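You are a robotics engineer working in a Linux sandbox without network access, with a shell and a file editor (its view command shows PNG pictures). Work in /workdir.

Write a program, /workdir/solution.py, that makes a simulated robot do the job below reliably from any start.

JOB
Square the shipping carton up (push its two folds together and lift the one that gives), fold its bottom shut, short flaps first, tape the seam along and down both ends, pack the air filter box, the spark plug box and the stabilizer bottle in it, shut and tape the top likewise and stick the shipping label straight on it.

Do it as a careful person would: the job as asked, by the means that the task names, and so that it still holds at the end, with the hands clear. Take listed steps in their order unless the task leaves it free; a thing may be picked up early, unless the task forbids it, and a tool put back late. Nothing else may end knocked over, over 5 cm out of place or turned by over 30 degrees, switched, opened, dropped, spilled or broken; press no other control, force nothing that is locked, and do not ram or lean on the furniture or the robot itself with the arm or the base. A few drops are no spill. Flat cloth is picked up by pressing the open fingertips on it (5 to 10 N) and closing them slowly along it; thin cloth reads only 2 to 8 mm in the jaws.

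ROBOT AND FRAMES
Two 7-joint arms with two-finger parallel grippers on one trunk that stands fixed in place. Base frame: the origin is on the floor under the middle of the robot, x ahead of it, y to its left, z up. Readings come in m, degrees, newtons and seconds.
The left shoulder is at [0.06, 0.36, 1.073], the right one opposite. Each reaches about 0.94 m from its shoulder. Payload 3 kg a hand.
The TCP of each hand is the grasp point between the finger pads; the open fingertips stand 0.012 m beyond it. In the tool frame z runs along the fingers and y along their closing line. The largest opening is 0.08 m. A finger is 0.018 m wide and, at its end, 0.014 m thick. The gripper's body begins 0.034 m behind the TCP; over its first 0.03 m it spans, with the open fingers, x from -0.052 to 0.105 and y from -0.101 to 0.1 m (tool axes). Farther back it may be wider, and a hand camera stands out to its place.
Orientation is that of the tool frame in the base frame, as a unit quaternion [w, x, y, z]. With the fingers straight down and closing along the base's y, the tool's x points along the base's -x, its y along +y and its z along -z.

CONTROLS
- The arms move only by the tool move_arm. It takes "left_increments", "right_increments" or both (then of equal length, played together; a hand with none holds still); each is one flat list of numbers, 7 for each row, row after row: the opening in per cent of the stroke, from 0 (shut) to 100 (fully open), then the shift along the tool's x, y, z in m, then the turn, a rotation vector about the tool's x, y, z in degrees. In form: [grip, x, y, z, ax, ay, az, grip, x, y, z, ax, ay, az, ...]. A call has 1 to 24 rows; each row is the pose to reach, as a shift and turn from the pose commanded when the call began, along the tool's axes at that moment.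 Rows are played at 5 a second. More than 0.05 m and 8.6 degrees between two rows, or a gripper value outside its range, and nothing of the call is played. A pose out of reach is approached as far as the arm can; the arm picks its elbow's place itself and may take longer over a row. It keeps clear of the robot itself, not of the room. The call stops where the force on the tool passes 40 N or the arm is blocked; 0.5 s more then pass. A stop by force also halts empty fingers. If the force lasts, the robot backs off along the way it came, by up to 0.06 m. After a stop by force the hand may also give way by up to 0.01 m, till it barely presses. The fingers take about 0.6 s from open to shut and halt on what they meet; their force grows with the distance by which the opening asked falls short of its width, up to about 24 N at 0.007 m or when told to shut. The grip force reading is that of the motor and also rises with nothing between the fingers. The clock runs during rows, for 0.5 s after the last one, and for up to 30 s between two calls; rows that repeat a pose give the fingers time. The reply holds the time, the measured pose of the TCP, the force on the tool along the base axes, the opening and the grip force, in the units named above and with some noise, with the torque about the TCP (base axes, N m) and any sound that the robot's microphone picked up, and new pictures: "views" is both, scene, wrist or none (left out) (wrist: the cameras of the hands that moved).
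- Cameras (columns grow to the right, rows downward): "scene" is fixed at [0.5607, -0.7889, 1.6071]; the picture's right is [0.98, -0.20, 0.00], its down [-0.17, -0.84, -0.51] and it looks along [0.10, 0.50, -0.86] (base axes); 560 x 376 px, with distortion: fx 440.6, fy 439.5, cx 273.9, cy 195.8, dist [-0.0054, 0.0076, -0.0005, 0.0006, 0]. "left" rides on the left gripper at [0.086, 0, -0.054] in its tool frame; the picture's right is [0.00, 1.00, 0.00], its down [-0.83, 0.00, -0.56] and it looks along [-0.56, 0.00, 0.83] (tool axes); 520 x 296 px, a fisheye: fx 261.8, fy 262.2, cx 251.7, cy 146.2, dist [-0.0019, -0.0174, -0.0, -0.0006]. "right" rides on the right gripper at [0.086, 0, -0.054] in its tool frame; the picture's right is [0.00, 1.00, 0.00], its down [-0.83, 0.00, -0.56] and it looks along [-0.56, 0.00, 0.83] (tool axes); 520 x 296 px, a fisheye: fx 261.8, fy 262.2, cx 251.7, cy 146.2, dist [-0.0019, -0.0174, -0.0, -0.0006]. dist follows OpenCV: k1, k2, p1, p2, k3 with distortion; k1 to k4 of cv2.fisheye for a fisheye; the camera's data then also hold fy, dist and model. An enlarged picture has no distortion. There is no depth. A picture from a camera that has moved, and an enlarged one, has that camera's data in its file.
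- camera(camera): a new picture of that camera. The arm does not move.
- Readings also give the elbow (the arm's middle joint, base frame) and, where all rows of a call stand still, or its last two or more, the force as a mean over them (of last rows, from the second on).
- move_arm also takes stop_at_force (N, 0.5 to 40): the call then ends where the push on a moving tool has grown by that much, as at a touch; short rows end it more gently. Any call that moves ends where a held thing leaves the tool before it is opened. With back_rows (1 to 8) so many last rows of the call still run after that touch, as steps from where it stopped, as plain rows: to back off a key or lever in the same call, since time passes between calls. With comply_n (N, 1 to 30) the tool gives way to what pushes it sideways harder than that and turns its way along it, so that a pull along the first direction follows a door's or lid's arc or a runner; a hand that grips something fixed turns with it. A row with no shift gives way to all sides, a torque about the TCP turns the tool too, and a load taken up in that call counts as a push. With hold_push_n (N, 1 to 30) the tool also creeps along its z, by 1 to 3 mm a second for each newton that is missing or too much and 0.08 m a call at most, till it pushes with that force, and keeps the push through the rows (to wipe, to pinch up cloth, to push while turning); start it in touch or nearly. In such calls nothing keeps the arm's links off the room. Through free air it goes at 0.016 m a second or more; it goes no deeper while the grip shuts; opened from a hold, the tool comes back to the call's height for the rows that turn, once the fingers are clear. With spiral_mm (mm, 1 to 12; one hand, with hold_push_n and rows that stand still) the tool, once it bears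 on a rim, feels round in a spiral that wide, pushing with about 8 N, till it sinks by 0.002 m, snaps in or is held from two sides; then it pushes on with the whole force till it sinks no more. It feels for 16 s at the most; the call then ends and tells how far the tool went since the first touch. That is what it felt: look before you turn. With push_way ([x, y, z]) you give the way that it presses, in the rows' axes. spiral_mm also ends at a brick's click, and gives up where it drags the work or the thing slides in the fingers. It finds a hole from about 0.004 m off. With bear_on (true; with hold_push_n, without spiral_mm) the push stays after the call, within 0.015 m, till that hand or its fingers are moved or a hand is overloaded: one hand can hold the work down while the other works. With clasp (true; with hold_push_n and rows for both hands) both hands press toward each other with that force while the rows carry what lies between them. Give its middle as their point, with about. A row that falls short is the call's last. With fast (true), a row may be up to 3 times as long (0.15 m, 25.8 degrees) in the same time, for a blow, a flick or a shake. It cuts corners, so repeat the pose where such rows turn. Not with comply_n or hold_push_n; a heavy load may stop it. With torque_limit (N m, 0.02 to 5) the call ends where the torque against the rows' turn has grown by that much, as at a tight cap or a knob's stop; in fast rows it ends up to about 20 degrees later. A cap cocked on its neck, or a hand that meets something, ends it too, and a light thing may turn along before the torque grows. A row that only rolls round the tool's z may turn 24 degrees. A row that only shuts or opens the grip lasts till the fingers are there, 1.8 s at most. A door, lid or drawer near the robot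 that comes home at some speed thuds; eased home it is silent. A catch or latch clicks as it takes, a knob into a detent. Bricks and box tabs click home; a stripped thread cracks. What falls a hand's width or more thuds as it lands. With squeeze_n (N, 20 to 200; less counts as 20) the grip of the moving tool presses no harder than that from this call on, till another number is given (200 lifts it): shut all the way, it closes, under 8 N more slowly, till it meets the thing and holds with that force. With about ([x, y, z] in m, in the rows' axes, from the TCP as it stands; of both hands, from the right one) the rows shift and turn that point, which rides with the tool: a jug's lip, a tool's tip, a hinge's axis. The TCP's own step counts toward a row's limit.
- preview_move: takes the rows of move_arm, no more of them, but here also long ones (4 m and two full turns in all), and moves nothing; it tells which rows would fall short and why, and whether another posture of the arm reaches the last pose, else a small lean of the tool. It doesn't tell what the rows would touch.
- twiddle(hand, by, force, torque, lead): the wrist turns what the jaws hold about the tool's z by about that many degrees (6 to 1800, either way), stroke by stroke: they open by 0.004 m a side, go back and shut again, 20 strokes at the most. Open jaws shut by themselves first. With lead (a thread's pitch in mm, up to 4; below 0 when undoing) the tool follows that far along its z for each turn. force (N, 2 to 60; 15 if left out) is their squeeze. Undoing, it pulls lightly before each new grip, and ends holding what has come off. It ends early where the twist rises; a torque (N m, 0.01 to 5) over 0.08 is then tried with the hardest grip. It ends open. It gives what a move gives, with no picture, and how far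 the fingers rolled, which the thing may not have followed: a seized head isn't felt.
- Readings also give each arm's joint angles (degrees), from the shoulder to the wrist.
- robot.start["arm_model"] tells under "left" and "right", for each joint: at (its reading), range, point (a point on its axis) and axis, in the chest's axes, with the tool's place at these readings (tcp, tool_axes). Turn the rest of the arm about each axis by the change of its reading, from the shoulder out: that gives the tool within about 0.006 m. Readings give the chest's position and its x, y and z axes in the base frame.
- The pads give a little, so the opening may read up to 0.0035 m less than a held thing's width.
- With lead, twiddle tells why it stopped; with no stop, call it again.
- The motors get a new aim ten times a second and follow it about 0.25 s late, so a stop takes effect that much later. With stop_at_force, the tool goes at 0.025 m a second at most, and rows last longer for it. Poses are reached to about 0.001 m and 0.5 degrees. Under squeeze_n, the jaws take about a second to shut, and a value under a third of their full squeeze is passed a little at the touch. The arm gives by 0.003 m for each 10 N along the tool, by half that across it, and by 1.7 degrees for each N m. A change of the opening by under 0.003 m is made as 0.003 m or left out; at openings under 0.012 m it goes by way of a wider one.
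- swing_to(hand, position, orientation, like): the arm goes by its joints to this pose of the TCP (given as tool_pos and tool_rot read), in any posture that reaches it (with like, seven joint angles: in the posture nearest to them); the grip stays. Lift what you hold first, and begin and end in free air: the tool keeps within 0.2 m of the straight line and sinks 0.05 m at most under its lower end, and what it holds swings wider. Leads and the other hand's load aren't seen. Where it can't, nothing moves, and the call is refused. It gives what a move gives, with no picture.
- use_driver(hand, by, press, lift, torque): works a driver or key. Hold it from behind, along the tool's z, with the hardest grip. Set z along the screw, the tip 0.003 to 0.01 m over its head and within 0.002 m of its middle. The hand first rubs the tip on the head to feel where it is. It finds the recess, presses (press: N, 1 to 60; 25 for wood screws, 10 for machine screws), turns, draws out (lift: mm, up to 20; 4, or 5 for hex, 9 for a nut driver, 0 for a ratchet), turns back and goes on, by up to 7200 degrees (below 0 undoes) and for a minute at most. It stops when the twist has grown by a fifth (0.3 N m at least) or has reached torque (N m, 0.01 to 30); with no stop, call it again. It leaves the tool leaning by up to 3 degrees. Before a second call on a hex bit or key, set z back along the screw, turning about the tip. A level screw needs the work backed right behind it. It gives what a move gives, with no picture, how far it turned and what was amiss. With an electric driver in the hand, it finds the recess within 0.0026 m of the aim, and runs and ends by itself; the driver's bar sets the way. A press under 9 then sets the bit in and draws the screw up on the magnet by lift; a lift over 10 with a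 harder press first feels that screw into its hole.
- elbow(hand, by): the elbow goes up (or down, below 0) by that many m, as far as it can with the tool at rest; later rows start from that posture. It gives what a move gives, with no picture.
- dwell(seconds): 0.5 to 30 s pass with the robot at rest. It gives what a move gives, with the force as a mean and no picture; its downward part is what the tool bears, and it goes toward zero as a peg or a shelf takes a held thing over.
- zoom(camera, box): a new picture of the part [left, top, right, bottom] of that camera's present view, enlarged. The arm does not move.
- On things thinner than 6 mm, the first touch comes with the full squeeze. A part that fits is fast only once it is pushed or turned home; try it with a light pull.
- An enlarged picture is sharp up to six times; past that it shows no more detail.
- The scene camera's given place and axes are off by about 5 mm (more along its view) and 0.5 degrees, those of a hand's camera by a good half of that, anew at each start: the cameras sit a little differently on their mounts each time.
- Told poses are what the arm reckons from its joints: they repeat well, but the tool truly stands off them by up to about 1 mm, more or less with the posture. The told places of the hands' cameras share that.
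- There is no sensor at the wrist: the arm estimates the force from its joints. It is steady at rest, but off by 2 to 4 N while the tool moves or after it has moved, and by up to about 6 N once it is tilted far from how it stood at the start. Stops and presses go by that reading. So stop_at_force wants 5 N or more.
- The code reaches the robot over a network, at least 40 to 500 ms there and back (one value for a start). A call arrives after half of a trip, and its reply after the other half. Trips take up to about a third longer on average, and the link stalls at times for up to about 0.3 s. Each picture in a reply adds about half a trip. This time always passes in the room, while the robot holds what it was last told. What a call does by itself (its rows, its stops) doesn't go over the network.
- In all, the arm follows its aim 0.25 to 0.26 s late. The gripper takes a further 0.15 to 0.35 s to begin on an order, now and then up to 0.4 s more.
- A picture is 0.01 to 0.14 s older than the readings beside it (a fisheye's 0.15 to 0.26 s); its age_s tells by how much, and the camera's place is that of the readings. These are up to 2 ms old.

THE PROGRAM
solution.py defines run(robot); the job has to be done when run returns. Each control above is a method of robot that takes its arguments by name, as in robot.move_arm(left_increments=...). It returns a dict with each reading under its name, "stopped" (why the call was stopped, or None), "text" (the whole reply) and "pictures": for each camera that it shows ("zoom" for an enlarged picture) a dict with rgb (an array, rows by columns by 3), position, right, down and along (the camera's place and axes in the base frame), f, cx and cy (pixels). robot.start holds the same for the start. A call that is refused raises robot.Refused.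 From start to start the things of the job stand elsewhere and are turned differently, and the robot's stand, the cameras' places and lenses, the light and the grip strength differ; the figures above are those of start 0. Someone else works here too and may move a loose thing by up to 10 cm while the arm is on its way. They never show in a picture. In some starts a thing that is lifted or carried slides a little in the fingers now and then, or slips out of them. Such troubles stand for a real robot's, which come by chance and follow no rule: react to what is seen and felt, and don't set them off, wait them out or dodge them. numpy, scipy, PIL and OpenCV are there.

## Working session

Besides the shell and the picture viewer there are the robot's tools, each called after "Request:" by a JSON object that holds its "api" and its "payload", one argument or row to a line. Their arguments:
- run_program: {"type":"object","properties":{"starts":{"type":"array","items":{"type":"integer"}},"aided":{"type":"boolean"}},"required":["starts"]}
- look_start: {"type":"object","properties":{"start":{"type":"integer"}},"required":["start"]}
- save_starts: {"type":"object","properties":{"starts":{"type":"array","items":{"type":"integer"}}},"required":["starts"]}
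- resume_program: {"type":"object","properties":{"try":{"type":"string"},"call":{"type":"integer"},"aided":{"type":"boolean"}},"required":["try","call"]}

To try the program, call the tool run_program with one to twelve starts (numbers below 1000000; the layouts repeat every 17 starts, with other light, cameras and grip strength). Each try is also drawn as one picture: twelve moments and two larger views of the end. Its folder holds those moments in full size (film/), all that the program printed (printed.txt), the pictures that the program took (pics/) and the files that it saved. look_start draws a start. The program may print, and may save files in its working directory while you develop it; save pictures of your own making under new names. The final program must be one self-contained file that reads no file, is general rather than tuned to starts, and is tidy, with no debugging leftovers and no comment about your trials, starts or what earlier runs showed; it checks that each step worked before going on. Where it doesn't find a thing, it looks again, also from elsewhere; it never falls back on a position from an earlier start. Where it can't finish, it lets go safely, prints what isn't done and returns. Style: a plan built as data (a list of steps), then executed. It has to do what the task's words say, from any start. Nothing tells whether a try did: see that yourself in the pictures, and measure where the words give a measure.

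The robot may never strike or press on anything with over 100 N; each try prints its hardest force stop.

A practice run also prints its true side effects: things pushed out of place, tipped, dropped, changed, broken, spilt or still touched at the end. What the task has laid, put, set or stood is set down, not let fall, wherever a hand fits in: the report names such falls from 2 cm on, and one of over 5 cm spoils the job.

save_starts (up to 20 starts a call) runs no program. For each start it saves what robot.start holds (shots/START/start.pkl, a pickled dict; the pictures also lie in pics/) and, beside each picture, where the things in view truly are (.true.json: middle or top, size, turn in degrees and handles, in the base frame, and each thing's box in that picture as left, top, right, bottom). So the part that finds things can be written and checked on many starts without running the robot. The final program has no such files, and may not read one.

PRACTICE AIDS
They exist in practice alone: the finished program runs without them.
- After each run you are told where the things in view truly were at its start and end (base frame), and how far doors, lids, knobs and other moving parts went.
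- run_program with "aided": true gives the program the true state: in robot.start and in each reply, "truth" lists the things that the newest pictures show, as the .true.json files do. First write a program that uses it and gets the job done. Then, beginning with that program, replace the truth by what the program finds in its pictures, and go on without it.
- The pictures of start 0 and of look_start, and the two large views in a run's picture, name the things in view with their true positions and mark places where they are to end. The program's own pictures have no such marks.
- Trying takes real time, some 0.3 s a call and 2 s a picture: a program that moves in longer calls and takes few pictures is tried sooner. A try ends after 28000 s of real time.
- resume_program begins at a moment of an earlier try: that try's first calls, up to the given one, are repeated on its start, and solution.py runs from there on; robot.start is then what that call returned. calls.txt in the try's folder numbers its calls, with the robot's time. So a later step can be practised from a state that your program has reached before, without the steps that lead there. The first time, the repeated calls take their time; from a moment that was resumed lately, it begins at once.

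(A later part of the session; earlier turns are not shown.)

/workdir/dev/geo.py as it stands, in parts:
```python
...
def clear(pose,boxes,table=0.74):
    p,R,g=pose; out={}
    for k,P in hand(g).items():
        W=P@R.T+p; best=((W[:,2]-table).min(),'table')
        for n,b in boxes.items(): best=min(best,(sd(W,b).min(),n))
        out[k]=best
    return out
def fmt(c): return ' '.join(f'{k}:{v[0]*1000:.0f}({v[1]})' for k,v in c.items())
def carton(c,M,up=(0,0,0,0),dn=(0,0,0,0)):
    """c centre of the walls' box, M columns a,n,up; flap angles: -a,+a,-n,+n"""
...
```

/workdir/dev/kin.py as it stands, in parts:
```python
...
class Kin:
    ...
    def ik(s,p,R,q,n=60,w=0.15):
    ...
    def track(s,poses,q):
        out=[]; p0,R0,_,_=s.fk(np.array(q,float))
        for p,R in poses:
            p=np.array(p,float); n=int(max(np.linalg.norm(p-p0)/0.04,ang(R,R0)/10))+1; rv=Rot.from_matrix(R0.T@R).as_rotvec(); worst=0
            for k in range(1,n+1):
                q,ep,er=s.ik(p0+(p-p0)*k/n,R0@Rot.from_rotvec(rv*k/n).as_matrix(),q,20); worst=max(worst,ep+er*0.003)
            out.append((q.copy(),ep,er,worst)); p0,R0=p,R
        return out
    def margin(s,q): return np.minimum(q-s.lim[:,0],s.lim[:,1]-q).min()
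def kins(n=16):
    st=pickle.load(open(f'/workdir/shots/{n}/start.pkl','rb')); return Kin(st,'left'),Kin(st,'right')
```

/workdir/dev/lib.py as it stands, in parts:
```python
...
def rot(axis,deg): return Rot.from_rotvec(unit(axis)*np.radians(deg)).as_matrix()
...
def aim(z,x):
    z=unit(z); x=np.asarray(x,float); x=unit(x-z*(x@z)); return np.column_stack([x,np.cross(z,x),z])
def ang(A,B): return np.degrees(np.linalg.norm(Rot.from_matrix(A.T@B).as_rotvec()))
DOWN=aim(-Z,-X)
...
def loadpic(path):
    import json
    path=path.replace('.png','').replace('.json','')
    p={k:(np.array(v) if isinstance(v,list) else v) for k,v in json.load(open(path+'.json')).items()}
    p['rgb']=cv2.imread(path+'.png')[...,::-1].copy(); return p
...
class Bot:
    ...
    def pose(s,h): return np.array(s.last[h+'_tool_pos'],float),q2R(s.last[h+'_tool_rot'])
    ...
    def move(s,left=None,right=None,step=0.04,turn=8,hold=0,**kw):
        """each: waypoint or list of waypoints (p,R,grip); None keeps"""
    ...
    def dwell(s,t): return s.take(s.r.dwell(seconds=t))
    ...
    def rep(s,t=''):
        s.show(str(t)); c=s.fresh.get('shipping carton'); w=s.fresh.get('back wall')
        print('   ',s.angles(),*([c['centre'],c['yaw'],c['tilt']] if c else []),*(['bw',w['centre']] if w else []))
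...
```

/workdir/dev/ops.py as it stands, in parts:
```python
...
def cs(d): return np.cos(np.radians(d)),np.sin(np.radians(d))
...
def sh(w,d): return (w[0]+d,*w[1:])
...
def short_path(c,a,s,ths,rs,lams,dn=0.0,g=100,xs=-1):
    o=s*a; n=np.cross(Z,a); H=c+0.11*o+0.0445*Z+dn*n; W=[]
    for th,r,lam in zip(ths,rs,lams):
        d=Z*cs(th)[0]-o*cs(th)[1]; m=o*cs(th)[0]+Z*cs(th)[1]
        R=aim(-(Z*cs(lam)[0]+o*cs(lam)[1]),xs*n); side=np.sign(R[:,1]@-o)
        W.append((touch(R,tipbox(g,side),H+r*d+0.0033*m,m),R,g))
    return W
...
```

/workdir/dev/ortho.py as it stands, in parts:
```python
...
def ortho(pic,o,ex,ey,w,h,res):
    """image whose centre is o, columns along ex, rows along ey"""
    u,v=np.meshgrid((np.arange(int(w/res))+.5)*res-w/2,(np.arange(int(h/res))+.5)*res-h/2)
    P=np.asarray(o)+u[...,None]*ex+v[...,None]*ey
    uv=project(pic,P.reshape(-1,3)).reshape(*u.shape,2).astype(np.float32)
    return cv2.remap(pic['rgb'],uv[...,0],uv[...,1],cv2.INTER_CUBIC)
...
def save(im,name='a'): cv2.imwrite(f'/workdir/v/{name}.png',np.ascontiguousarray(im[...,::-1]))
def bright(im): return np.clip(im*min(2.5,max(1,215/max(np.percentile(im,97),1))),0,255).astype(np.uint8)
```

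```bash
cd /workdir; cat dev/ortho.py; cat > /tmp/t.py <<'E'
import sys,json,glob; sys.path.insert(0,'/workdir/dev')
from lib import *
for i in range(17):
    T={}
    for f in glob.glob(f'/workdir/shots/{i}/pics/*.true.json'):
        d=json.load(open(f)); d=d if isinstance(d,list) else d['things']
        for t in d: T[t['name']]=t
    o=f'{i:2d}'
    for k,s in(('shipping carton','C'),('air filter box','air'),('spark plug box','plug'),('stabilizer bottle','bot'),('label feeder','feed'),('shipping label','lab'),('red tape gun','gun')):
        t=T.get(k) or next((v for n,v in T.items() if s=='gun' and 'gun' in n),None)
        o+=f" {s}({t['centre'][0]:.2f},{t['centre'][1]:+.2f},{t['yaw']:+4.0f})" if t else f' {s}(      ---      )'
    print(o,[n for n in T if not any(w in n for w in('carton','air','plug','bottle','label','gun'))])
E
python /tmp/t.py
```

```text
from lib import *
def ortho(pic,o,ex,ey,w,h,res):
    """image whose centre is o, columns along ex, rows along ey"""
    u,v=np.meshgrid((np.arange(int(w/res))+.5)*res-w/2,(np.arange(int(h/res))+.5)*res-h/2)
    P=np.asarray(o)+u[...,None]*ex+v[...,None]*ey
    uv=project(pic,P.reshape(-1,3)).reshape(*u.shape,2).astype(np.float32)
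    return cv2.remap(pic['rgb'],uv[...,0],uv[...,1],cv2.INTER_CUBIC)
def grid(im,w,h,res,step=0.02,o=(0,0)):
    im=im.copy()
    for k in range(-40,41):
        x=int((w/2+k*step)/res); y=int((h/2+k*step)/res)
        if 0<=x<im.shape[1]: im[::3,x]=(0,255,255); cv2.putText(im,f'{(o[0]+k*step)*1000:.0f}',(x+1,10),0,0.35,(0,255,255))
        if 0<=y<im.shape[0]: im[y,::3]=(0,255,255); cv2.putText(im,f'{(o[1]+k*step)*1000:.0f}',(1,y-1),0,0.35,(0,255,255))
    return im
def save(im,name='a'): cv2.imwrite(f'/workdir/v/{name}.png',np.ascontiguousarray(im[...,::-1]))
def bright(im): return np.clip(im*min(2.5,max(1,215/max(np.percentile(im,97),1))),0,255).astype(np.uint8)
 0 C(0.63,-0.32, -74) air(0.61,-0.07, -45) plug(0.81,-0.21,-126) bot(0.68,+0.10, -14) feed(0.75,-0.09, -94) lab(0.72,-0.08, -94) gun(      ---      ) []
 1 C(0.69,-0.22, -74) air(0.65,+0.08, +89) plug(0.76,+0.01, +80) bot(0.73,+0.12,+100) feed(0.89,+0.07, -92) lab(0.87,+0.07, -92) gun(      ---      ) []
 2 C(0.74,-0.22, -87) air(0.67,+0.22, -23) plug(0.74,-0.01,-103) bot(0.62,-0.06, -74) feed(0.86,+0.07, -73) lab(0.84,+0.06, -73) gun(      ---      ) []
 3 C(0.76,-0.18, -90) air(0.67,+0.10,-101) plug(0.77,+0.06,+130) bot(0.78,+0.20, +17) feed(      ---      ) lab(0.90,+0.07, -90) gun(      ---      ) []
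 4 C(0.71,-0.36, -77) air(0.70,-0.14,+172) plug(0.71,+0.06, +16) bot(0.63,-0.03, -91) feed(      ---      ) lab(0.83,-0.07,-114) gun(      ---      ) []
 5 C(0.76,-0.25, -94) air(0.60,+0.07, +82) plug(0.60,-0.16,-117) bot(0.75,+0.15, +19) feed(0.77,+0.02, -66) lab(0.75,+0.01, -66) gun(      ---      ) []
 6 C(0.75,-0.18, -98) air(0.64,+0.19,+140) plug(0.74,+0.07, -42) bot(0.75,+0.23, +20) feed(      ---      ) lab(0.85,+0.07, -90) gun(      ---      ) ['pawl block']
 7 C(0.76,-0.31, -94) air(0.68,-0.05,-168) plug(0.72,-0.13,-174) bot(0.66,+0.09, +89) feed(0.90,-0.01, -94) lab(0.88,-0.01, -94) gun(      ---      ) []
 8 C(0.68,-0.18, -83) air(0.78,+0.14,+147) plug(0.69,+0.02,-120) bot(0.90,+0.20,-169) feed(      ---      ) lab(0.90,+0.04, -87) gun(      ---      ) []
 9 C(0.69,-0.32, -73) air(0.69,-0.07, +94) plug(0.92,-0.17,-134) bot(0.68,+0.04,  -7) feed(      ---      ) lab(0.79,+0.02, -82) gun(      ---      ) []
10 C(0.71,-0.28, -90) air(0.81,+0.11, +30) plug(0.74,-0.02, -20) bot(0.67,+0.10, -91) feed(      ---      ) lab(0.85,-0.03, -90) gun(      ---      ) []
11 C(0.77,-0.27, -90) air(0.62,-0.01, -98) plug(0.73,+0.01,+105) bot(0.73,+0.10,-145) feed(0.88,+0.12, -62) lab(0.85,+0.11, -62) gun(      ---      ) []
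12 C(0.66,-0.22, -93) air(0.63,+0.02, +40) plug(0.74,+0.01, +86) bot(0.81,+0.18,-146) feed(0.86,+0.04, -90) lab(0.83,+0.04, -90) gun(      ---      ) ['pawl block']
13 C(      ---      ) air(0.64,+0.09,+139) plug(0.74,+0.15, +82) bot(0.60,+0.20,+166) feed(      ---      ) lab(0.90,+0.08,-116) gun(      ---      ) []
14 C(0.67,-0.19, -93) air(0.63,+0.10, +55) plug(0.75,+0.05, +20) bot(0.83,+0.15, +73) feed(      ---      ) lab(0.86,+0.03,-108) gun(      ---      ) []
15 C(0.68,-0.28, -83) air(0.66,-0.08,+178) plug(0.76,+0.09,  +1) bot(0.62,-0.01, +87) feed(0.82,-0.08, -84) lab(0.79,-0.08, -84) gun(      ---      ) []
16 C(0.71,-0.23, -90) air(0.63,+0.08,  -9) plug(0.63,-0.03, -31) bot(0.76,+0.16,-172) feed(0.88,+0.03, -90) lab(0.85,+0.03, -90) gun(      ---      ) ['pawl block', 'scrap tray']
```

```bash
cd /workdir; cat > /tmp/t.py <<'E'
import sys,json,glob; sys.path.insert(0,'/workdir/dev')
from ortho import *
ims=[]
for i in range(17):
    p=loadpic(f'/workdir/shots/{i}/pics/000_scene'); res=0.0033
    im=bright(ortho(p,[0.75,-0.25,0.74],-Y,-X,1.1,0.7,res))
    for x in(0.5,0.6,0.7,0.8,0.9,1.0):
        r=int((0.75+0.35-x)/res); im[r,::4]=(0,255,255)
    for y in(0.2,0,-0.2,-0.4,-0.6):
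        c=int((-0.25+0.55-y)/res); im[::4,c]=(0,255,255)
    cv2.putText(im,str(i),(3,14),0,0.5,(255,255,0),1); ims.append(im)
ims+=[np.zeros_like(ims[0])]*3
save(np.vstack([np.hstack(ims[i:i+4]) for i in range(0,20,4)]))
E
python /tmp/t.py
```

```text
(no output)
```

View /workdir/v/a.png

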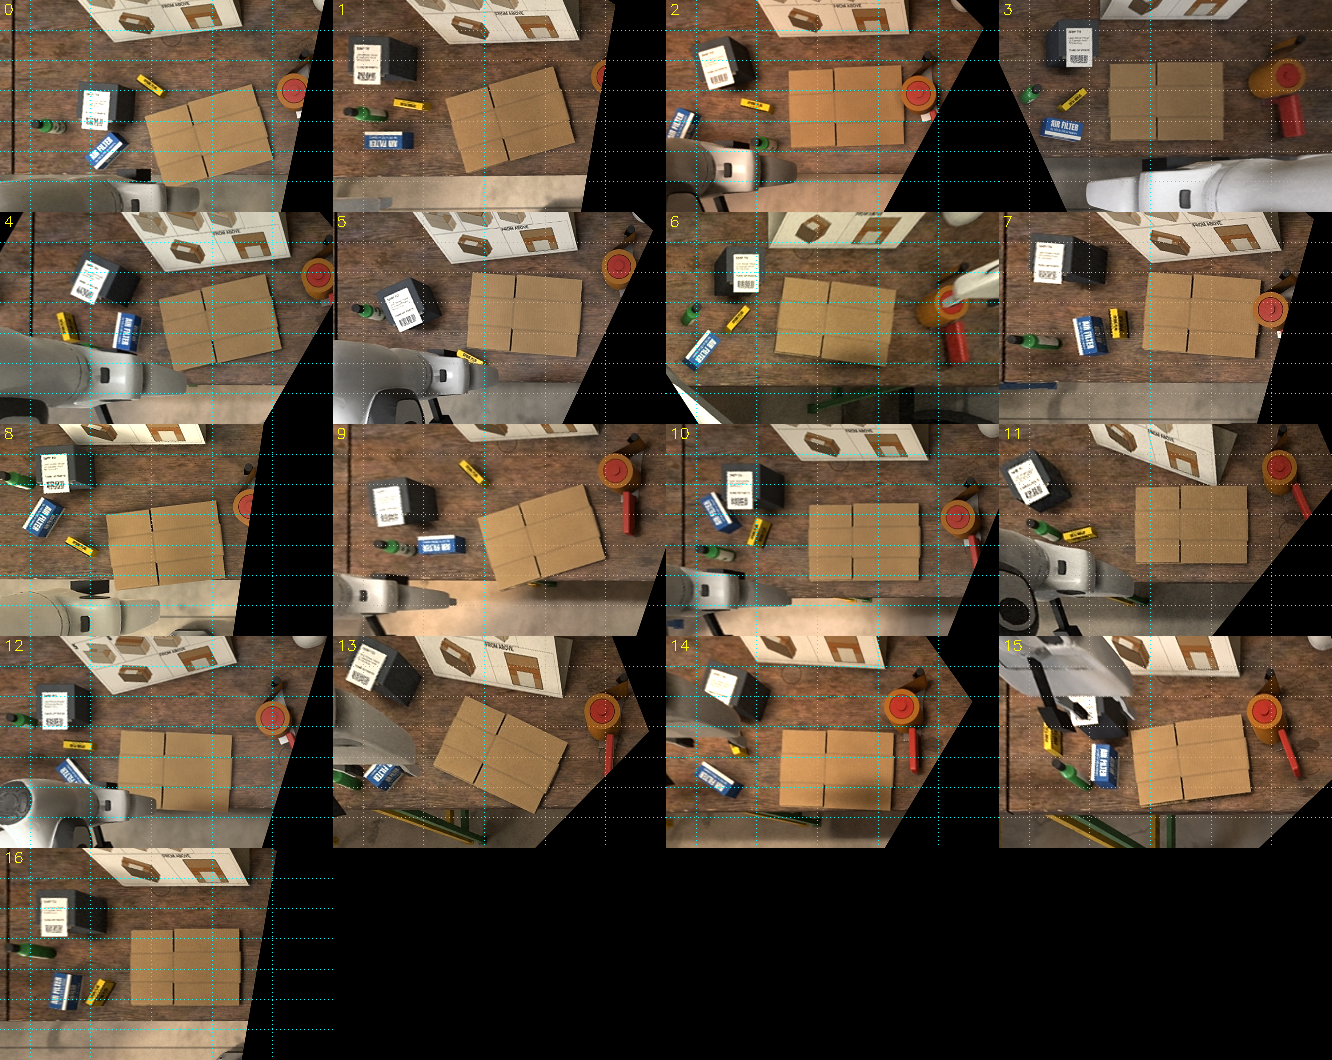

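```bash
cd /workdir; cat >> dev/ops.py <<'E'
def pinch_path(c,a,sn,sa,ths,r=0.06,p=25,depth=0.006,g=0):
    """long flap on side sn pinched at its end sa"""
    n=np.cross(Z,a); o=sn*n; e=sa*a; H=c+0.075*o+0.0505*Z+(0.107-depth)*e; W=[]
    for th in ths:
        d=Z*cs(th)[0]-o*cs(th)[1]; m=o*cs(th)[0]+Z*cs(th)[1]
        W.append((H+r*d+0.00165*m,aim(-e*cs(p)[0]-d*cs(p)[1],d),g))
    return W
E
cat > /tmp/t.py <<'E'
import sys; sys.path.insert(0,'/workdir/dev')
from ops import *
from geo import *
from kin import *
KL,KR=kins(14)
def chk(K,W):
    tr=K.track([(w[0],w[1]) for w in W],K.q0); return f"{max(t[1]+t[2]*.003 for t in tr)*1000:4.0f}/{min(K.margin(t[0]) for t in tr):3.0f} {tr[0][0].round()} {tr[-1][0].round()}"
a=rot(Z,-91.5)@X; n=np.cross(Z,a); c=np.array([0.656,-0.259,0.866]); M=np.column_stack([a,n,Z])
ths=[0,20,40,60,70,80]
for p in(10,25):
  for sn in(-1,1):
    for sa,K in((-1,KL),(1,KR)):
        W=pinch_path(c,a,sn,sa,ths,p=p,g=5); print(p,sn,sa,chk(K,W))
    for th,w in zip(ths,W):
        B=carton(c,M,up=(88,88,th*(sn<0),th*(sn>0))); B.pop('U2' if sn<0 else 'U3'); print('   ',th,fmt(clear(w,B)))
E
python /tmp/t.py
```

```text
10 -1 -1   22/  1 [ 12.  36.  27. 102.  98.  49.  40.] [ 16.  54.  17.  81.  90.  68. 118.]
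10 -1 1    1/  7 [-15.  22.  -8. 120.  69.  97.  35.] [ 12.  55. -43.  94.  90. 130. 112.]
    0 tip:49(wn-1) finger:53(wn-1) body:57(wn-1) box:44(wa1) cam:130(wn-1) wrist:111(wa1)
    20 tip:43(U1) finger:46(U1) body:32(wa1) box:39(wa1) cam:113(U3) wrist:109(wa1)
    40 tip:30(U1) finger:31(U1) body:20(wa1) box:36(wa1) cam:60(U3) wrist:102(wa1)
    60 tip:14(U1) finger:14(U1) body:18(wa1) box:34(wa1) cam:24(U3) wrist:95(wa1)
    70 tip:5(U1) finger:5(U1) body:18(wa1) box:34(wa1) cam:23(U3) wrist:91(wa1)
    80 tip:-2(U1) finger:-1(U1) body:18(wa1) box:34(wa1) cam:24(U3) wrist:89(wa1)
10 1 -1    0/ 39 [14. 60. 25. 63. 75. 52. 62.] [  5.  57.  38.  84.  98.  44. -48.]
10 1 1    0/ 55 [-18.  44.   1.  85.  72.  96.  49.] [-25.  39.   5. 106.  80.  91. -44.]
    0 tip:49(wn1) finger:53(wn1) body:57(wn1) box:44(wa1) cam:130(wn1) wrist:111(wa1)
    20 tip:43(U1) finger:46(U1) body:32(wa1) box:39(wa1) cam:113(U2) wrist:109(wa1)
    40 tip:30(U1) finger:31(U1) body:20(wa1) box:36(wa1) cam:60(U2) wrist:102(wa1)
    60 tip:14(U1) finger:14(U1) body:18(wa1) box:34(wa1) cam:24(U2) wrist:95(wa1)
    70 tip:5(U1) finger:5(U1) body:18(wa1) box:34(wa1) cam:23(U2) wrist:91(wa1)
    80 tip:-2(U1) finger:-1(U1) body:18(wa1) box:34(wa1) cam:24(U2) wrist:89(wa1)
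25 -1 -1   54/  1 [ 17.  33.  25. 102.  83.  38.  55.] [ 29.  61.  -4.  65.  90.  88. 118.]
25 -1 1    1/  8 [-11.  16.  -8. 122.  62.  84.  39.] [ 14.  66. -52.  78.  89. 142. 111.]
    0 tip:47(wn-1) finger:55(wn-1) body:60(U3) box:60(wn-1) cam:140(wn-1) wrist:128(wn-1)
    20 tip:41(U1) finger:49(U1) body:36(U3) box:52(wa1) cam:110(U3) wrist:113(U3)
    40 tip:29(U1) finger:35(U1) body:17(wa1) box:43(wa1) cam:55(U3) wrist:89(U3)
    60 tip:13(U1) finger:16(U1) body:12(wa1) box:38(wa1) cam:-1(U3) wrist:76(U3)
    70 tip:5(U1) finger:7(U1) body:12(wa1) box:38(wa1) cam:-1(U3) wrist:75(U3)
    80 tip:-2(U1) finger:-1(U1) body:12(wa1) box:38(wa1) cam:6(U3) wrist:71(wa1)
25 1 -1    0/ 42 [19. 56. 20. 63. 61. 48. 76.] [  3.  56.  43.  87. 122.  32. -69.]
25 1 1    0/ 57 [-14.  38.  -2.  88.  63.  87.  52.] [-24.  31.   6. 117.  93.  80. -49.]
    0 tip:47(wn1) finger:55(wn1) body:60(U2) box:60(wn1) cam:140(wn1) wrist:128(wn1)
    20 tip:41(U1) finger:49(U1) body:36(U2) box:52(wa1) cam:110(U2) wrist:113(U2)
    40 tip:29(U1) finger:35(U1) body:17(wa1) box:43(wa1) cam:55(U2) wrist:89(U2)
    60 tip:13(U1) finger:16(U1) body:12(wa1) box:38(wa1) cam:-1(U2) wrist:76(U2)
    70 tip:5(U1) finger:7(U1) body:12(wa1) box:38(wa1) cam:-1(U2) wrist:75(U2)
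    80 tip:-2(U1) finger:-1(U1) body:12(wa1) box:38(wa1) cam:6(U2) wrist:71(wa1)
```

```bash
cd /workdir; cat > solution.py <<'E'
import sys,time; sys.path.insert(0,'/workdir/dev')
from ops import *
def run(robot):
    b=Bot(robot); b.grip={'left':100,'right':100}
    a=rot(Z,-91.5)@X; n=np.cross(Z,a); c=np.array([0.656,-0.259,0.866])
    ths=np.array([-10,0,10,20,30,40,50,60,70,80,90,100,110,120,130,137,144])
    L,R=[short_path(c,a,s,ths,np.interp(ths,[0,60,135],[.062,.05,.04]),np.interp(ths,[0,135],[45,25]),-0.015) for s in(-1,1)]
    def both(f,**k): b.move(left=f(L,-1),right=f(R,1),**k)
    both(lambda W,s:W[4:14],step=0.01)
    for k in(14,15,16):
        both(lambda W,s:W[k],step=0.01,hold=2,views='wrist'); b.rep(ths[k])
    b.dwell(15)
    both(lambda W,s:[W[12],sh(W[10],0.04*Z+s*0.03*a),sh(W[0],0.03*Z)],step=0.02,hold=2,views='wrist'); b.rep('free')
    ths=np.arange(0,76,5)
    L,R=[pinch_path(c,a,1,s,ths,p=10,depth=0.004) for s in(-1,1)]
    both(lambda W,s:[(W[0][0]+s*0.06*a,W[0][1],30),(W[0][0],W[0][1],30)],hold=1)
    both(lambda W,s:W[0],hold=4,views='wrist'); b.rep('pinch')
    for k0,k in((1,2),(3,4),(5,8),(9,12),(13,15)):
        both(lambda W,s:W[k0:k+1],step=0.01,hold=2,views='wrist'); b.rep(ths[k])
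E
```

```text
(no output)
```

Request:
{"api": "resume_program", "payload": {
  "try": "028_start14",
  "call": 45,
  "aided": true
}}

```text
start 14: the program ran to its end; ended at 130 s after 13 calls; force stops 0; side effects: pk carton left bottom is still touched; pk carton back bottom is still touched; pk carton right bottom is still touched; picture: runs/029_start14/film.png
truly, at the start (base frame, m): shipping carton middle [0.665, -0.193, 0.742], turned -93.0 degrees; air filter box middle [0.626, 0.103, 0.756], turned 55.0 degrees; shipping carton inside top [0.62, -0.191, 0.818], turned -93.0 degrees; spark plug box middle [0.751, 0.049, 0.753], turned 20.0 degrees; stabilizer bottle middle [0.834, 0.151, 0.779], turned 73.0 degrees; shipping label middle [0.865, 0.033, 0.815], turned -108.0 degrees; shipping carton back bottom flap middle [0.568, -0.338, 0.751], turned to 0.0 degrees (shut 90.0, open 0.0); shipping carton front bottom flap middle [0.576, -0.189, 0.742], turned to 0.0 degrees (shut 90.0, open 0.0); shipping carton left bottom flap middle [0.581, -0.154, 0.748], turned to 0.0 degrees (shut 90.0, open 0.0); shipping carton back wall middle [0.657, -0.343, 0.751], turned to 178.0 degrees (shut 90.0, open 0.0); shipping carton right bottom flap middle [0.571, -0.374, 0.744], turned to -0.0 degrees (shut 90.0, open 0.0); shipping carton left wall middle [0.666, -0.158, 0.748], turned to 2.0 degrees (shut 90.0, open 0.0); shipping carton right wall middle [0.655, -0.378, 0.744], turned to 2.0 degrees (shut 90.0, open 0.0); shipping carton back top flap middle [0.746, -0.347, 0.751], turned to 0.0 degrees (shut 90.0, open 0.0); shipping carton front top flap middle [0.753, -0.198, 0.742], turned to 0.0 degrees (shut 90.0, open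 0.0); shipping carton left top flap middle [0.751, -0.162, 0.748], turned to 0.0 degrees (shut 90.0, open 0.0)
truly, at the end (base frame, m): shipping carton middle [0.576, -0.254, 0.866], turned -92.0 degrees; shipping carton inside top [0.653, -0.256, 0.911], turned -92.0 degrees; stabilizer bottle middle [0.834, 0.151, 0.779], turned 73.0 degrees; shipping label middle [0.865, 0.033, 0.815], turned -108.0 degrees; shipping carton left bottom flap middle [0.654, -0.184, 0.914], turned to 88.9 degrees (shut 90.0, open 0.0); shipping carton right bottom flap middle [0.652, -0.331, 0.914], turned to 89.6 degrees (shut 90.0, open 0.0); shipping carton right wall middle [0.65, -0.37, 0.867], turned to 88.4 degrees (shut 90.0, open 0.0); shipping carton left wall middle [0.656, -0.146, 0.867], turned to 88.4 degrees (shut 90.0, open 0.0); shipping carton back bottom flap middle [0.693, -0.261, 0.928], turned to 74.0 degrees (shut 90.0, open 0.0); shipping carton back wall middle [0.73, -0.262, 0.867], turned to 91.6 degrees (shut 90.0, open 0.0); shipping carton front bottom flap middle [0.576, -0.254, 0.955], turned to 0.1 degrees (shut 90.0, open 0.0); shipping carton right top flap middle [0.65, -0.37, 0.782], turned to -0.0 degrees (shut 90.0, open 0.0); shipping carton left top flap middle [0.656, -0.146, 0.782], turned to 0.0 degrees (shut 90.0, open 0.0); shipping carton front top flap middle [0.577, -0.254, 0.778], turned to 1.2 degrees (shut 90.0, open 0.0); red tape gun middle [0.797, -0.508, 0.769], turned 1.0 degrees; label feeder middle [0.889, 0.025, 0.777], turned -108.0 degrees
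truly, parts that move: shipping carton back bottom flap turns from 90 (shut) to 0 (open) degrees: 0 at the start, -0.1 to 74 on the way, 74 at the end; shipping carton front bottom flap turns from 90 (shut) to 0 (open) degrees: 0 at the start, 0 to 0.1 on the way, 0.1 at the end; shipping carton left bottom flap turns from 90 (shut) to 0 (open) degrees: 0 at the start, 0 to 141.1 on the way, 88.9 at the end; shipping carton back wall turns from 90 (shut) to 0 (open) degrees: 178 at the start, 89.6 to 178 on the way, 91.6 at the end; shipping carton right bottom flap turns from 90 (shut) to 0 (open) degrees: -0 at the start, -0 to 142.5 on the way, 89.6 at the end; shipping carton left wall turns from 90 (shut) to 0 (open) degrees: 2 at the start, 2 to 90.4 on the way, 88.4 at the end; shipping carton right wall turns from 90 (shut) to 0 (open) degrees: 2 at the start, 2 to 90.4 on the way, 88.4 at the end; shipping carton back top flap turns from 90 (shut) to 0 (open) degrees: 0 at the start, 0 to 0.8 on the way, 0.8 at the end
130 t=95.0 | l [ 0.6443 -0.1418  0.8812] e1/0 F[ 1.1 -2.2  2.8] g80.0 | r [ 0.6375 -0.3765  0.8797] e1/0 F[2.  5.  1.8] g80.0
    bbf=0 bw=91 fbf=0 ftf=1 lbf=127 ltf=0 lw=89 rbf=130 rtf=-0 rw=89 [0.579, -0.255, 0.866] -91.0 90 bw [0.732, -0.263, 0.866]
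137 t=96.2 | l [ 0.6438 -0.138   0.8774] e1/0 F[ 0.  -2.6  2.3] g80.0 | r [ 0.6376 -0.3799  0.8766] e1/0 F[0.9 4.9 2.1] g80.0
    bbf=0 bw=92 fbf=0 ftf=1 lbf=134 ltf=0 lw=88 rbf=136 rtf=-0 rw=88 [0.579, -0.256, 0.866] -91.0 90 bw [0.732, -0.262, 0.866]
144 t=97.4 | l [ 0.6444 -0.1347  0.8741] e1/0 F[ 1.  -2.1  2.5] g80.0 | r [ 0.6374 -0.3835  0.8735] e0/0 F[1.1 4.1 3.2] g80.0
    bbf=0 bw=91 fbf=0 ftf=1 lbf=140 ltf=0 lw=89 rbf=142 rtf=-0 rw=89 [0.579, -0.256, 0.866] -91.0 90 bw [0.733, -0.262, 0.866]
free t=115.6 | l [ 0.6458 -0.0881  0.9712] e1/0 F[ 1.9  1.7 -0.2] g80.0 | r [ 0.6362 -0.43    0.9716] e1/0 F[1.4 0.6 0.6] g80.0
    bbf=0 bw=91 fbf=0 ftf=1 lbf=86 ltf=0 lw=89 rbf=86 rtf=-0 rw=89 [0.579, -0.256, 0.866] -91.0 90 bw [0.733, -0.262, 0.866]
pinch t=121.2 | l [ 0.7353 -0.1579  0.976 ] e1/0 F[1.8 2.4 1.3] g2.9 | r [ 0.7299 -0.3644  0.9763] e0/0 F[2.  0.4 1.8] g3.3
    bbf=-0 btf=1 bw=92 fbf=0 lbf=86 ltf=0 lw=88 rbf=86 rtf=-0 rw=88 [0.579, -0.254, 0.866] -92.0 90 bw [0.732, -0.262, 0.866]
10 t=122.7 | l [ 0.7248 -0.1577  0.9753] e1/0 F[2.8 3.  3.3] g2.9 | r [ 0.7197 -0.3638  0.9756] e0/0 F[3.  0.2 4.3] g3.3
    bbf=10 btf=1 bw=92 fbf=0 lbf=86 ltf=0 lw=88 rbf=86 rtf=-0 rw=88 [0.578, -0.254, 0.866] -91.0 90 bw [0.732, -0.262, 0.867]
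20 t=124.2 | l [ 0.7149 -0.1572  0.973 ] e1/0 F[3.4 2.  0.4] g2.9 | r [ 0.7095 -0.3639  0.9732] e1/0 F[2.1 0.1 5.6] g3.3
    bbf=19 btf=1 bw=92 fbf=0 ftf=1 lbf=86 ltf=0 lw=88 rbf=86 rtf=-0 rw=88 [0.578, -0.254, 0.866] -92.0 90 bw [0.732, -0.262, 0.867]
40 t=126.0 | l [ 0.697 -0.157  0.963] e1/0 F[1.9 2.4 2.4] g2.9 | r [ 0.6914 -0.3634  0.9632] e1/0 F[2.8 0.6 3.7] g3.3
    bbf=39 btf=1 bw=91 fbf=0 ftf=1 lbf=86 ltf=0 lw=89 rbf=87 rtf=-0 rw=89 [0.578, -0.254, 0.867] -92.0 90 bw [0.731, -0.262, 0.867]
60 t=127.9 | l [ 0.6831 -0.1566  0.9478] e1/0 F[1.7 3.2 1.7] g2.9 | r [ 0.6771 -0.3632  0.948 ] e1/0 F[ 1.4 -0.5  5.1] g3.3
    bbf=59 bw=92 fbf=0 lbf=87 ltf=0 lw=88 rbf=88 rtf=-0 rw=88 [0.577, -0.254, 0.866] -92.0 90 bw [0.731, -0.262, 0.867]
75 t=129.6 | l [ 0.6757 -0.1561  0.9339] e1/0 F[0.9 3.1 3. ] g2.9 | r [ 0.6707 -0.3626  0.934 ] e0/0 F[3.2 0.4 7.1] g3.3
    bbf=74 bw=92 fbf=0 lbf=89 ltf=0 lw=88 rbf=90 rtf=-0 rw=88 [0.576, -0.254, 0.866] -92.0 90 bw [0.73, -0.262, 0.867]
```

```bash
cd /workdir; tail -2 runs/029_start14/calls.txt
python - <<'E'
import re
s=open('/workdir/dev/ops.py').read()
s=s.replace("def pinch_path(c,a,sn,sa,ths,r=0.06,p=25,depth=0.006,g=0):","def pinch_path(c,a,sn,sa,ths,r=0.06,p=25,depth=0.006,g=0,xs=1):").replace("aim(-e*cs(p)[0]-d*cs(p)[1],d),g))","aim(-e*cs(p)[0]-d*cs(p)[1],xs*d),g))")
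open('/workdir/dev/ops.py','w').write(s)
E
cat > /tmp/t.py <<'E'
import sys; sys.path.insert(0,'/workdir/dev')
from ops import *
from geo import *
from kin import *
KL,KR=kins(14)
def chk(K,W):
    tr=K.track([(w[0],w[1]) for w in W],K.q0); return f"{max(t[1]+t[2]*.003 for t in tr)*1000:4.0f}/{min(K.margin(t[0]) for t in tr):3.0f} {tr[-6][0].round()} {tr[-1][0].round()}"
a=rot(Z,-91.5)@X; n=np.cross(Z,a); c=np.array([0.653,-0.257,0.866]); M=np.column_stack([a,n,Z])
ths=[0,20,40,60,70,80]
for p in(0,10):
    for sa,K in((-1,KL),(1,KR)):
        W0=pinch_path(c,a,1,sa,[75],p=10,g=5);W=pinch_path(c,a,-1,sa,ths,p=p,g=5,xs=-1); print(p,sa,chk(K,W0+W))
    for th,w in zip(ths,W):
        B=carton(c,M,up=(88,88,th,45)); B.pop('U2'); print('   ',th,fmt(clear(w,B)))
E
python /tmp/t.py
cat > solution.py <<'E'
import sys,time; sys.path.insert(0,'/workdir/dev')
from ops import *
def run(robot):
    b=Bot(robot); b.grip={'left':0,'right':0}
    a=rot(Z,-91.5)@X; n=np.cross(Z,a); c=np.array([0.656,-0.259,0.866])
    def both(f,**k): b.move(left=f(L,-1),right=f(R,1),**k)
    ths=np.arange(0,76,5)
    L,R=[pinch_path(c,a,1,s,ths,p=10,depth=0.004) for s in(-1,1)]
    b.cmd={'left':L[-1][:2],'right':R[-1][:2]}
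    b.dwell(15)
    both(lambda W,s:W[-1:8:-1],step=0.01,hold=1,views='wrist'); b.rep('back')
    both(lambda W,s:(*W[9][:2],20),hold=3)
    both(lambda W,s:(W[9][0]+s*0.04*a,W[9][1],20),hold=3,views='wrist'); b.rep('free')
    c=np.array([0.654,-0.257,0.866])
    L,R=[pinch_path(c,a,-1,s,ths,p=8,depth=0.004,xs=-1) for s in(-1,1)]
    both(lambda W,s:[(W[0][0]+s*0.05*a,W[0][1],30),(W[0][0],W[0][1],30)],hold=1)
    both(lambda W,s:W[0],hold=4,views='wrist'); b.rep('pinch')
    both(lambda W,s:W[1:],step=0.01,hold=2,views='wrist'); b.rep(75)
    both(lambda W,s:W[-1:7:-1],step=0.01,hold=1)
    both(lambda W,s:(*W[8][:2],20),hold=3)
    both(lambda W,s:(W[8][0]+s*0.05*a,W[8][1],20),hold=3,views='both'); b.rep('free')
E
```

```text
57 127.9 s move_arm
58 129.6 s move_arm
0 -1    0/ 44 [   3.   41.   36.  103.  101.   54. -148.] [  5.  55.  35.  88.  92.  54. -64.]
0 1    0/ 55 [ -25.   27.    2.  119.   71.  102. -147.] [-21.  40.  -1. 104.  74. 102. -66.]
    0 tip:51(wn-1) finger:52(wn-1) body:28(U3) box:76(U3) cam:35(wa1) wrist:100(wa1)
    20 tip:45(U1) finger:43(U1) body:26(wa1) box:50(U3) cam:35(wa1) wrist:99(wa1)
    40 tip:32(U1) finger:28(U1) body:22(wa1) box:36(U3) cam:38(wa1) wrist:98(wa1)
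    60 tip:15(U1) finger:12(U1) body:22(wa1) box:34(wa1) cam:43(wa1) wrist:98(wa1)
    70 tip:6(U1) finger:4(U1) body:22(wa1) box:30(wa1) cam:46(wa1) wrist:98(wa1)
    80 tip:-2(U1) finger:-1(U1) body:22(wa1) box:30(wa1) cam:48(wa1) wrist:98(wa1)
10 -1    0/ 43 [   6.   38.   34.  103.   96.   46. -141.] [  8.  56.  29.  81.  81.  62. -55.]
10 1    0/ 54 [ -22.   22.    0.  120.   68.   94. -145.] [-19.  44.  -1.  96.  67. 108. -64.]
    0 tip:49(wn-1) finger:53(wn-1) body:29(U3) box:77(U3) cam:51(wa1) wrist:111(wa1)
    20 tip:43(U1) finger:46(U1) body:25(U3) box:47(U3) cam:51(wa1) wrist:104(U3)
    40 tip:30(U1) finger:31(U1) body:20(wa1) box:28(U3) cam:51(wa1) wrist:97(U3)
    60 tip:14(U1) finger:14(U1) body:18(wa1) box:26(U3) cam:54(wa1) wrist:95(U3)
    70 tip:5(U1) finger:5(U1) body:18(wa1) box:23(wa1) cam:55(wa1) wrist:91(wa1)
    80 tip:-2(U1) finger:-1(U1) body:18(wa1) box:20(wa1) cam:56(wa1) wrist:89(wa1)
```

Request:
{"api": "resume_program", "payload": {
  "try": "029_start14",
  "call": 58,
  "aided": true
}}

```text
start 14: the program ran to its end; ended at 167 s after 10 calls; force stops 0; side effects: none; picture: runs/030_start14/film.png
truly, at the start (base frame, m): shipping carton middle [0.665, -0.193, 0.742], turned -93.0 degrees; air filter box middle [0.626, 0.103, 0.756], turned 55.0 degrees; shipping carton inside top [0.62, -0.191, 0.818], turned -93.0 degrees; spark plug box middle [0.751, 0.049, 0.753], turned 20.0 degrees; stabilizer bottle middle [0.834, 0.151, 0.779], turned 73.0 degrees; shipping label middle [0.865, 0.033, 0.815], turned -108.0 degrees; shipping carton back bottom flap middle [0.568, -0.338, 0.751], turned to 0.0 degrees (shut 90.0, open 0.0); shipping carton front bottom flap middle [0.576, -0.189,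 0.742], turned to 0.0 degrees (shut 90.0, open 0.0); shipping carton left bottom flap middle [0.581, -0.154, 0.748], turned to 0.0 degrees (shut 90.0, open 0.0); shipping carton back wall middle [0.657, -0.343, 0.751], turned to 178.0 degrees (shut 90.0, open 0.0); shipping carton right bottom flap middle [0.571, -0.374, 0.744], turned to -0.0 degrees (shut 90.0, open 0.0); shipping carton left wall middle [0.666, -0.158, 0.748], turned to 2.0 degrees (shut 90.0, open 0.0); shipping carton right wall middle [0.655, -0.378, 0.744], turned to 2.0 degrees (shut 90.0, open 0.0); shipping carton back top flap middle [0.746, -0.347, 0.751], turned to 0.0 degrees (shut 90.0, open 0.0); shipping carton front top flap middle [0.753, -0.198, 0.742], turned to 0.0 degrees (shut 90.0, open 0.0); shipping carton left top flap middle [0.751, -0.162, 0.748], turned to 0.0 degrees (shut 90.0, open 0.0)
truly, at the end (base frame, m): shipping carton middle [0.578, -0.253, 0.866], turned -92.0 degrees; air filter box middle [0.626, 0.103, 0.756], turned 55.0 degrees; spark plug box middle [0.751, 0.049, 0.753], turned 20.0 degrees; stabilizer bottle middle [0.834, 0.151, 0.779], turned 73.0 degrees; shipping label middle [0.865, 0.033, 0.815], turned -108.0 degrees; shipping carton left bottom flap middle [0.656, -0.182, 0.916], turned to 86.4 degrees (shut 90.0, open 0.0); shipping carton right bottom flap middle [0.653, -0.329, 0.915], turned to 86.9 degrees (shut 90.0, open 0.0); shipping carton left wall middle [0.657, -0.144, 0.866], turned to 89.3 degrees (shut 90.0, open 0.0); shipping carton right wall middle [0.652, -0.367, 0.866], turned to 89.3 degrees (shut 90.0, open 0.0); shipping carton front bottom flap middle [0.6, -0.253, 0.948], turned to 36.6 degrees (shut 90.0, open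 0.0); shipping carton back bottom flap middle [0.705, -0.258, 0.945], turned to 42.4 degrees (shut 90.0, open 0.0); shipping carton left top flap middle [0.657, -0.144, 0.782], turned to 0.0 degrees (shut 90.0, open 0.0); shipping carton right top flap middle [0.651, -0.367, 0.782], turned to -0.0 degrees (shut 90.0, open 0.0); shipping carton back wall middle [0.731, -0.258, 0.866], turned to 90.7 degrees (shut 90.0, open 0.0); shipping carton front top flap middle [0.578, -0.253, 0.778], turned to 0.9 degrees (shut 90.0, open 0.0); label feeder middle [0.889, 0.025, 0.777], turned -108.0 degrees
truly, parts that move: shipping carton back bottom flap turns from 90 (shut) to 0 (open) degrees: 0 at the start, -0.1 to 74 on the way, 42.4 at the end; shipping carton front bottom flap turns from 90 (shut) to 0 (open) degrees: 0 at the start, 0 to 72.7 on the way, 36.6 at the end; shipping carton left bottom flap turns from 90 (shut) to 0 (open) degrees: 0 at the start, 0 to 141.1 on the way, 86.4 at the end; shipping carton back wall turns from 90 (shut) to 0 (open) degrees: 178 at the start, 90.7 to 178 on the way, 90.7 at the end; shipping carton right bottom flap turns from 90 (shut) to 0 (open) degrees: -0 at the start, -0 to 142.5 on the way, 86.9 at the end; shipping carton left wall turns from 90 (shut) to 0 (open) degrees: 2 at the start, 2 to 89.3 on the way, 89.3 at the end; shipping carton right wall turns from 90 (shut) to 0 (open) degrees: 2 at the start, 2 to 89.3 on the way, 89.3 at the end; shipping carton back top flap turns from 90 (shut) to 0 (open) degrees: 0 at the start, 0 to 1.1 on the way, 1.1 at the end
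back t=147.4 | l [ 0.6932 -0.1567  0.9597] e1/0 F[ 0.8  2.5 -0.4] g2.9 | r [ 0.6872 -0.3632  0.9594] e1/0 F[ 1.9 -0.2  2.5] g3.3
    bbf=45 btf=1 bw=92 fbf=0 ftf=1 lbf=86 ltf=0 lw=88 rbf=88 rtf=-0 rw=88 [0.578, -0.253, 0.867] -92.0 90 bw [0.732, -0.262, 0.867]
free t=150.8 | l [ 0.6939 -0.1168  0.9598] e1/0 F[2.2 1.4 2.3] g15.9 | r [ 0.686  -0.4036  0.9599] e1/0 F[ 0.4 -0.1  3.3] g16.3
    bbf=43 bw=92 fbf=0 ftf=1 lbf=85 ltf=0 lw=88 rbf=88 rtf=-0 rw=88 [0.579, -0.253, 0.866] -92.0 90 bw [0.732, -0.262, 0.866]
pinch t=157.4 | l [ 0.5802 -0.152   0.9767] e0/0 F[2.5 1.4 1.2] g3.3 | r [ 0.5747 -0.359   0.9762] e1/0 F[2.4 0.4 3. ] g2.9
    bbf=43 fbf=0 ftf=1 lbf=85 lw=88 rbf=88 rtf=-0 rw=88 [0.577, -0.253, 0.866] -92.0 90
75 t=161.6 | l [ 0.6398 -0.153   0.9358] e2/1 F[-0.2  2.5  3.7] g3.3 | r [ 0.634  -0.36    0.9358] e2/1 F[ 1.3 -1.4  9.4] g2.9
    bbf=42 fbf=73 ftf=1 lbf=89 ltf=0 lw=89 rbf=88 rtf=-0 rw=89 [0.58, -0.252, 0.868] -92.0 91
free t=167.3 | l [ 0.6201 -0.1027  0.9633] e0/0 F[0.9 1.6 2.5] g16.3 | r [ 0.612  -0.4099  0.9632] e1/0 F[ 1.5 -0.5  2.4] g15.8
    bbf=42 bw=91 fbf=37 ftf=1 lbf=86 ltf=0 lw=89 rbf=87 rtf=-0 rw=89 [0.578, -0.253, 0.866] -92.0 90 bw [0.731, -0.258, 0.866]
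```

```bash
cd /workdir; tail -1 runs/030_start14/calls.txt
cat >> dev/ops.py <<'E'
ROLLER=np.array([0.143,-0.053,0.0]); BLADE=np.array([0.1316,-0.026,0.0])
def gun_grasp(gam,u=-0.041,w=0.0):
    """tool pose in the gun frame (u,v,w)"""
    return np.array([u,-0.0155,w]),aim(-Z*cs(gam)[0]+X*cs(gam)[1],-X)
def gun_pose(P,t,be,gr,g=0):
    """roller centre at P, travelling along t, tilt be"""
    u=-Z*cs(be)[0]+t*cs(be)[1]; v=-t*cs(be)[0]-Z*cs(be)[1]; G=np.column_stack([u,v,np.cross(u,v)])
    return (P+G@(gr[0]-ROLLER),G@gr[1],g)
E
cat > /tmp/t.py <<'E'
import sys; sys.path.insert(0,'/workdir/dev')
from ops import *
from kin import *
KL,KR=kins(14); rng=np.random.default_rng(0)
def best(K,W,n=14):
    out=[]
    for i in range(n):
        q=K.q0 if i==0 else K.lim.mean(1)+rng.uniform(-.35,.35,7)*(K.lim[:,1]-K.lim[:,0])
        q,ep,er=K.ik(W[0][0],W[0][1],q,80)
        if ep>0.002 or er>1: continue
        tr=K.track([(w[0],w[1]) for w in W],q)
        out.append((round(max(t[1]+t[2]*.003 for t in tr)*300),-min(K.margin(t[0]) for t in tr),i,tr))
    if not out: return 'none'
    e,m,i,tr=min(out,key=lambda o:o[:3]); return f"{e/.3:4.0f}/{-m:3.0f} {tr[0][0].round()} {tr[-1][0].round()}"
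for top in(0.92,0.85):
 for yaw in(-92,-75,-60):
  for gam in(0,20,35):
    a=rot(Z,yaw)@X; t=-a; c=np.array([0.67,-0.255,top]); gr=gun_grasp(gam)
    W=[gun_pose(c+t*s+Z*h,t,be,gr) for s,h,be in[(-.126,-.04,5),(-.126,.012,0),(0,.012,-20),(.126,.012,-55),(.126,-.045,-70),(.126,-.045,-40)]]
    print(top,yaw,gam,best(KR,W,6))
E
time python /tmp/t.py; python -c "
import sys; sys.path.insert(0,'/workdir/dev')
from kin import *
KL,KR=kins(14); print(KR.lim.T); print(KR.P,KR.A)"
```

```text
68 167.3 s move_arm
0.92 -92 0 none
0.92 -92 20    0/ 18 [ -97.   79.   92.  134. -146.   38. -101.] [ -15.   31.   59.  115. -119.   71.  -97.]
0.92 -92 35    0/ 23 [  97.  -21. -109.  120. -135.   -1.  -64.] [  86.   34.  -59.  109.  -57.   33. -115.]
0.92 -75 0   70/  1 [-42.  12.  32. 127. 145.  50.  22.] [-64. -98.  92. 124. 163.  23.  67.]
0.92 -75 20    0/ 25 [ -86.   74.   83.  116. -131.   12. -119.] [ -32.   18.   69.  129. -130.   52.  -88.]
0.92 -75 35    0/ 36 [ -86.   63.   83.  119.  -93.   18. -146.] [ -29.   20.   69.  125. -108.   55. -104.]
0.92 -60 0   43/  1 [ -73.   92.   82.   96. -135.  -10. -134.] [ -56.  -85.   94.  143. -163.   49.   41.]
0.92 -60 20    0/ 15 [ 102.  -75. -101.  112.  -74.    4. -180.] [ 116.  -22.  -84.  140. -149.   43.  -84.]
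0.92 -60 35    0/ 26 [ 101.  -72.  -96.  111.  -68.   24. -183.] [ 106.   -5.  -73.  135. -121.   31.  -93.]
0.85 -92 0   60/  1 [-93.  66.  79. 136. 163.  46. -50.] [ -39.   98.   80.  123.  163.   87. -127.]
0.85 -92 20    0/  7 [ -96.   86.   84.  133. -157.   38. -100.] [  -6.   36.   48.  114. -123.   71.  -90.]
0.85 -92 35    0/ 27 [ -86.   41.   74.  125. -137.   15.  -77.] [  -6.   39.   52.  108. -107.   75. -101.]
0.85 -75 0   43/  1 [-50.  23.  38. 126. 144.  53.  12.] [ -52.   95.   78.  135.  163.   69. -124.]
0.85 -75 20    0/ 13 [ -86.   84.   80.  115. -141.   14. -119.] [ -11.   22.   48.  129. -136.   56.  -79.]
0.85 -75 35   33/  1 [ 114.  -43. -126.  106. -130.   -9.  -92.] [ 143.  -66.  -96.  129. -137.   89. -115.]
0.85 -60 0   20/  1 [-16.  26.   2. 116. 129.  63.  32.] [ -62.   86.   77.  142.  162.   51. -115.]
0.85 -60 20    0/  8 [ -64.   66.   61.   91. -133.  -18. -112.] [  29.    7.    5.  139. -156.   43.  -56.]
0.85 -60 35    0/  8 [ 56.  67. -84. 114. 127.  80.  86.] [121.  78. -78. 130. 138.  16.  80.]
[[-164.  -99. -164.    6. -164.  -33. -209.]
 [ 164.   99.  164.  174.  164.  179.  119.]]
[[ 0.0602 -0.3599  1.0731]
 [ 0.0602 -0.3599  1.0731]
 [ 0.0365 -0.3623  1.3882]
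 [ 0.1172 -0.3467  1.3944]
 [ 0.4862 -0.2762  1.2797]
 [ 0.4862 -0.2762  1.2797]
 [ 0.5727 -0.2598  1.1727]] [[ 0.      0.      1.    ]
 [-0.1004  0.9949  0.    ]
 [-0.0751 -0.0076  0.9971]
 [-0.1896  0.9818 -0.0068]
 [ 0.8584  0.1624 -0.4865]
 [-0.1858  0.9826  0.0001]
 [ 0.0008  0.0002 -1.    ]]
real	0m6.740s
user	0m6.731s
sys	0m0.100s
```

```bash
cd /workdir; cat > solution.py <<'E'
import sys,time; sys.path.insert(0,'/workdir/dev')
from ops import *
def run(robot):
    b=Bot(robot)
    home=b.cmd['right']
    b.move(left=([0.45,0.3,1.05],DOWN))
    for top,yaw,gam in[(0.92,-90,20),(0.85,-90,20),(0.85,-70,15),(0.85,-45,0),(0.92,-45,0)]:
        a=rot(Z,yaw)@X; t=-a; c=np.array([0.68,-0.255,top]); gr=gun_grasp(gam)
        W=[gun_pose(c+t*s+Z*h,t,be,gr,100) for s,h,be in[(-.126,-.04,5),(-.126,.012,0),(0,.012,-20),(.126,.012,-55),(.126,-.045,-70),(.126,-.045,-40)]]
        print(top,yaw,gam)
        b.move(right=(W[0][0]+0.05*Z,DOWN))
        for w in W:
            b.move(right=w); p,R=b.pose('right'); print('  ',b.q('right'),round(np.linalg.norm(p-w[0])*1000),round(ang(R,w[1])),b.last['right_elbow'],b.last['clock'])
        b.move(right=home)
E
```

```text
(no output)
```

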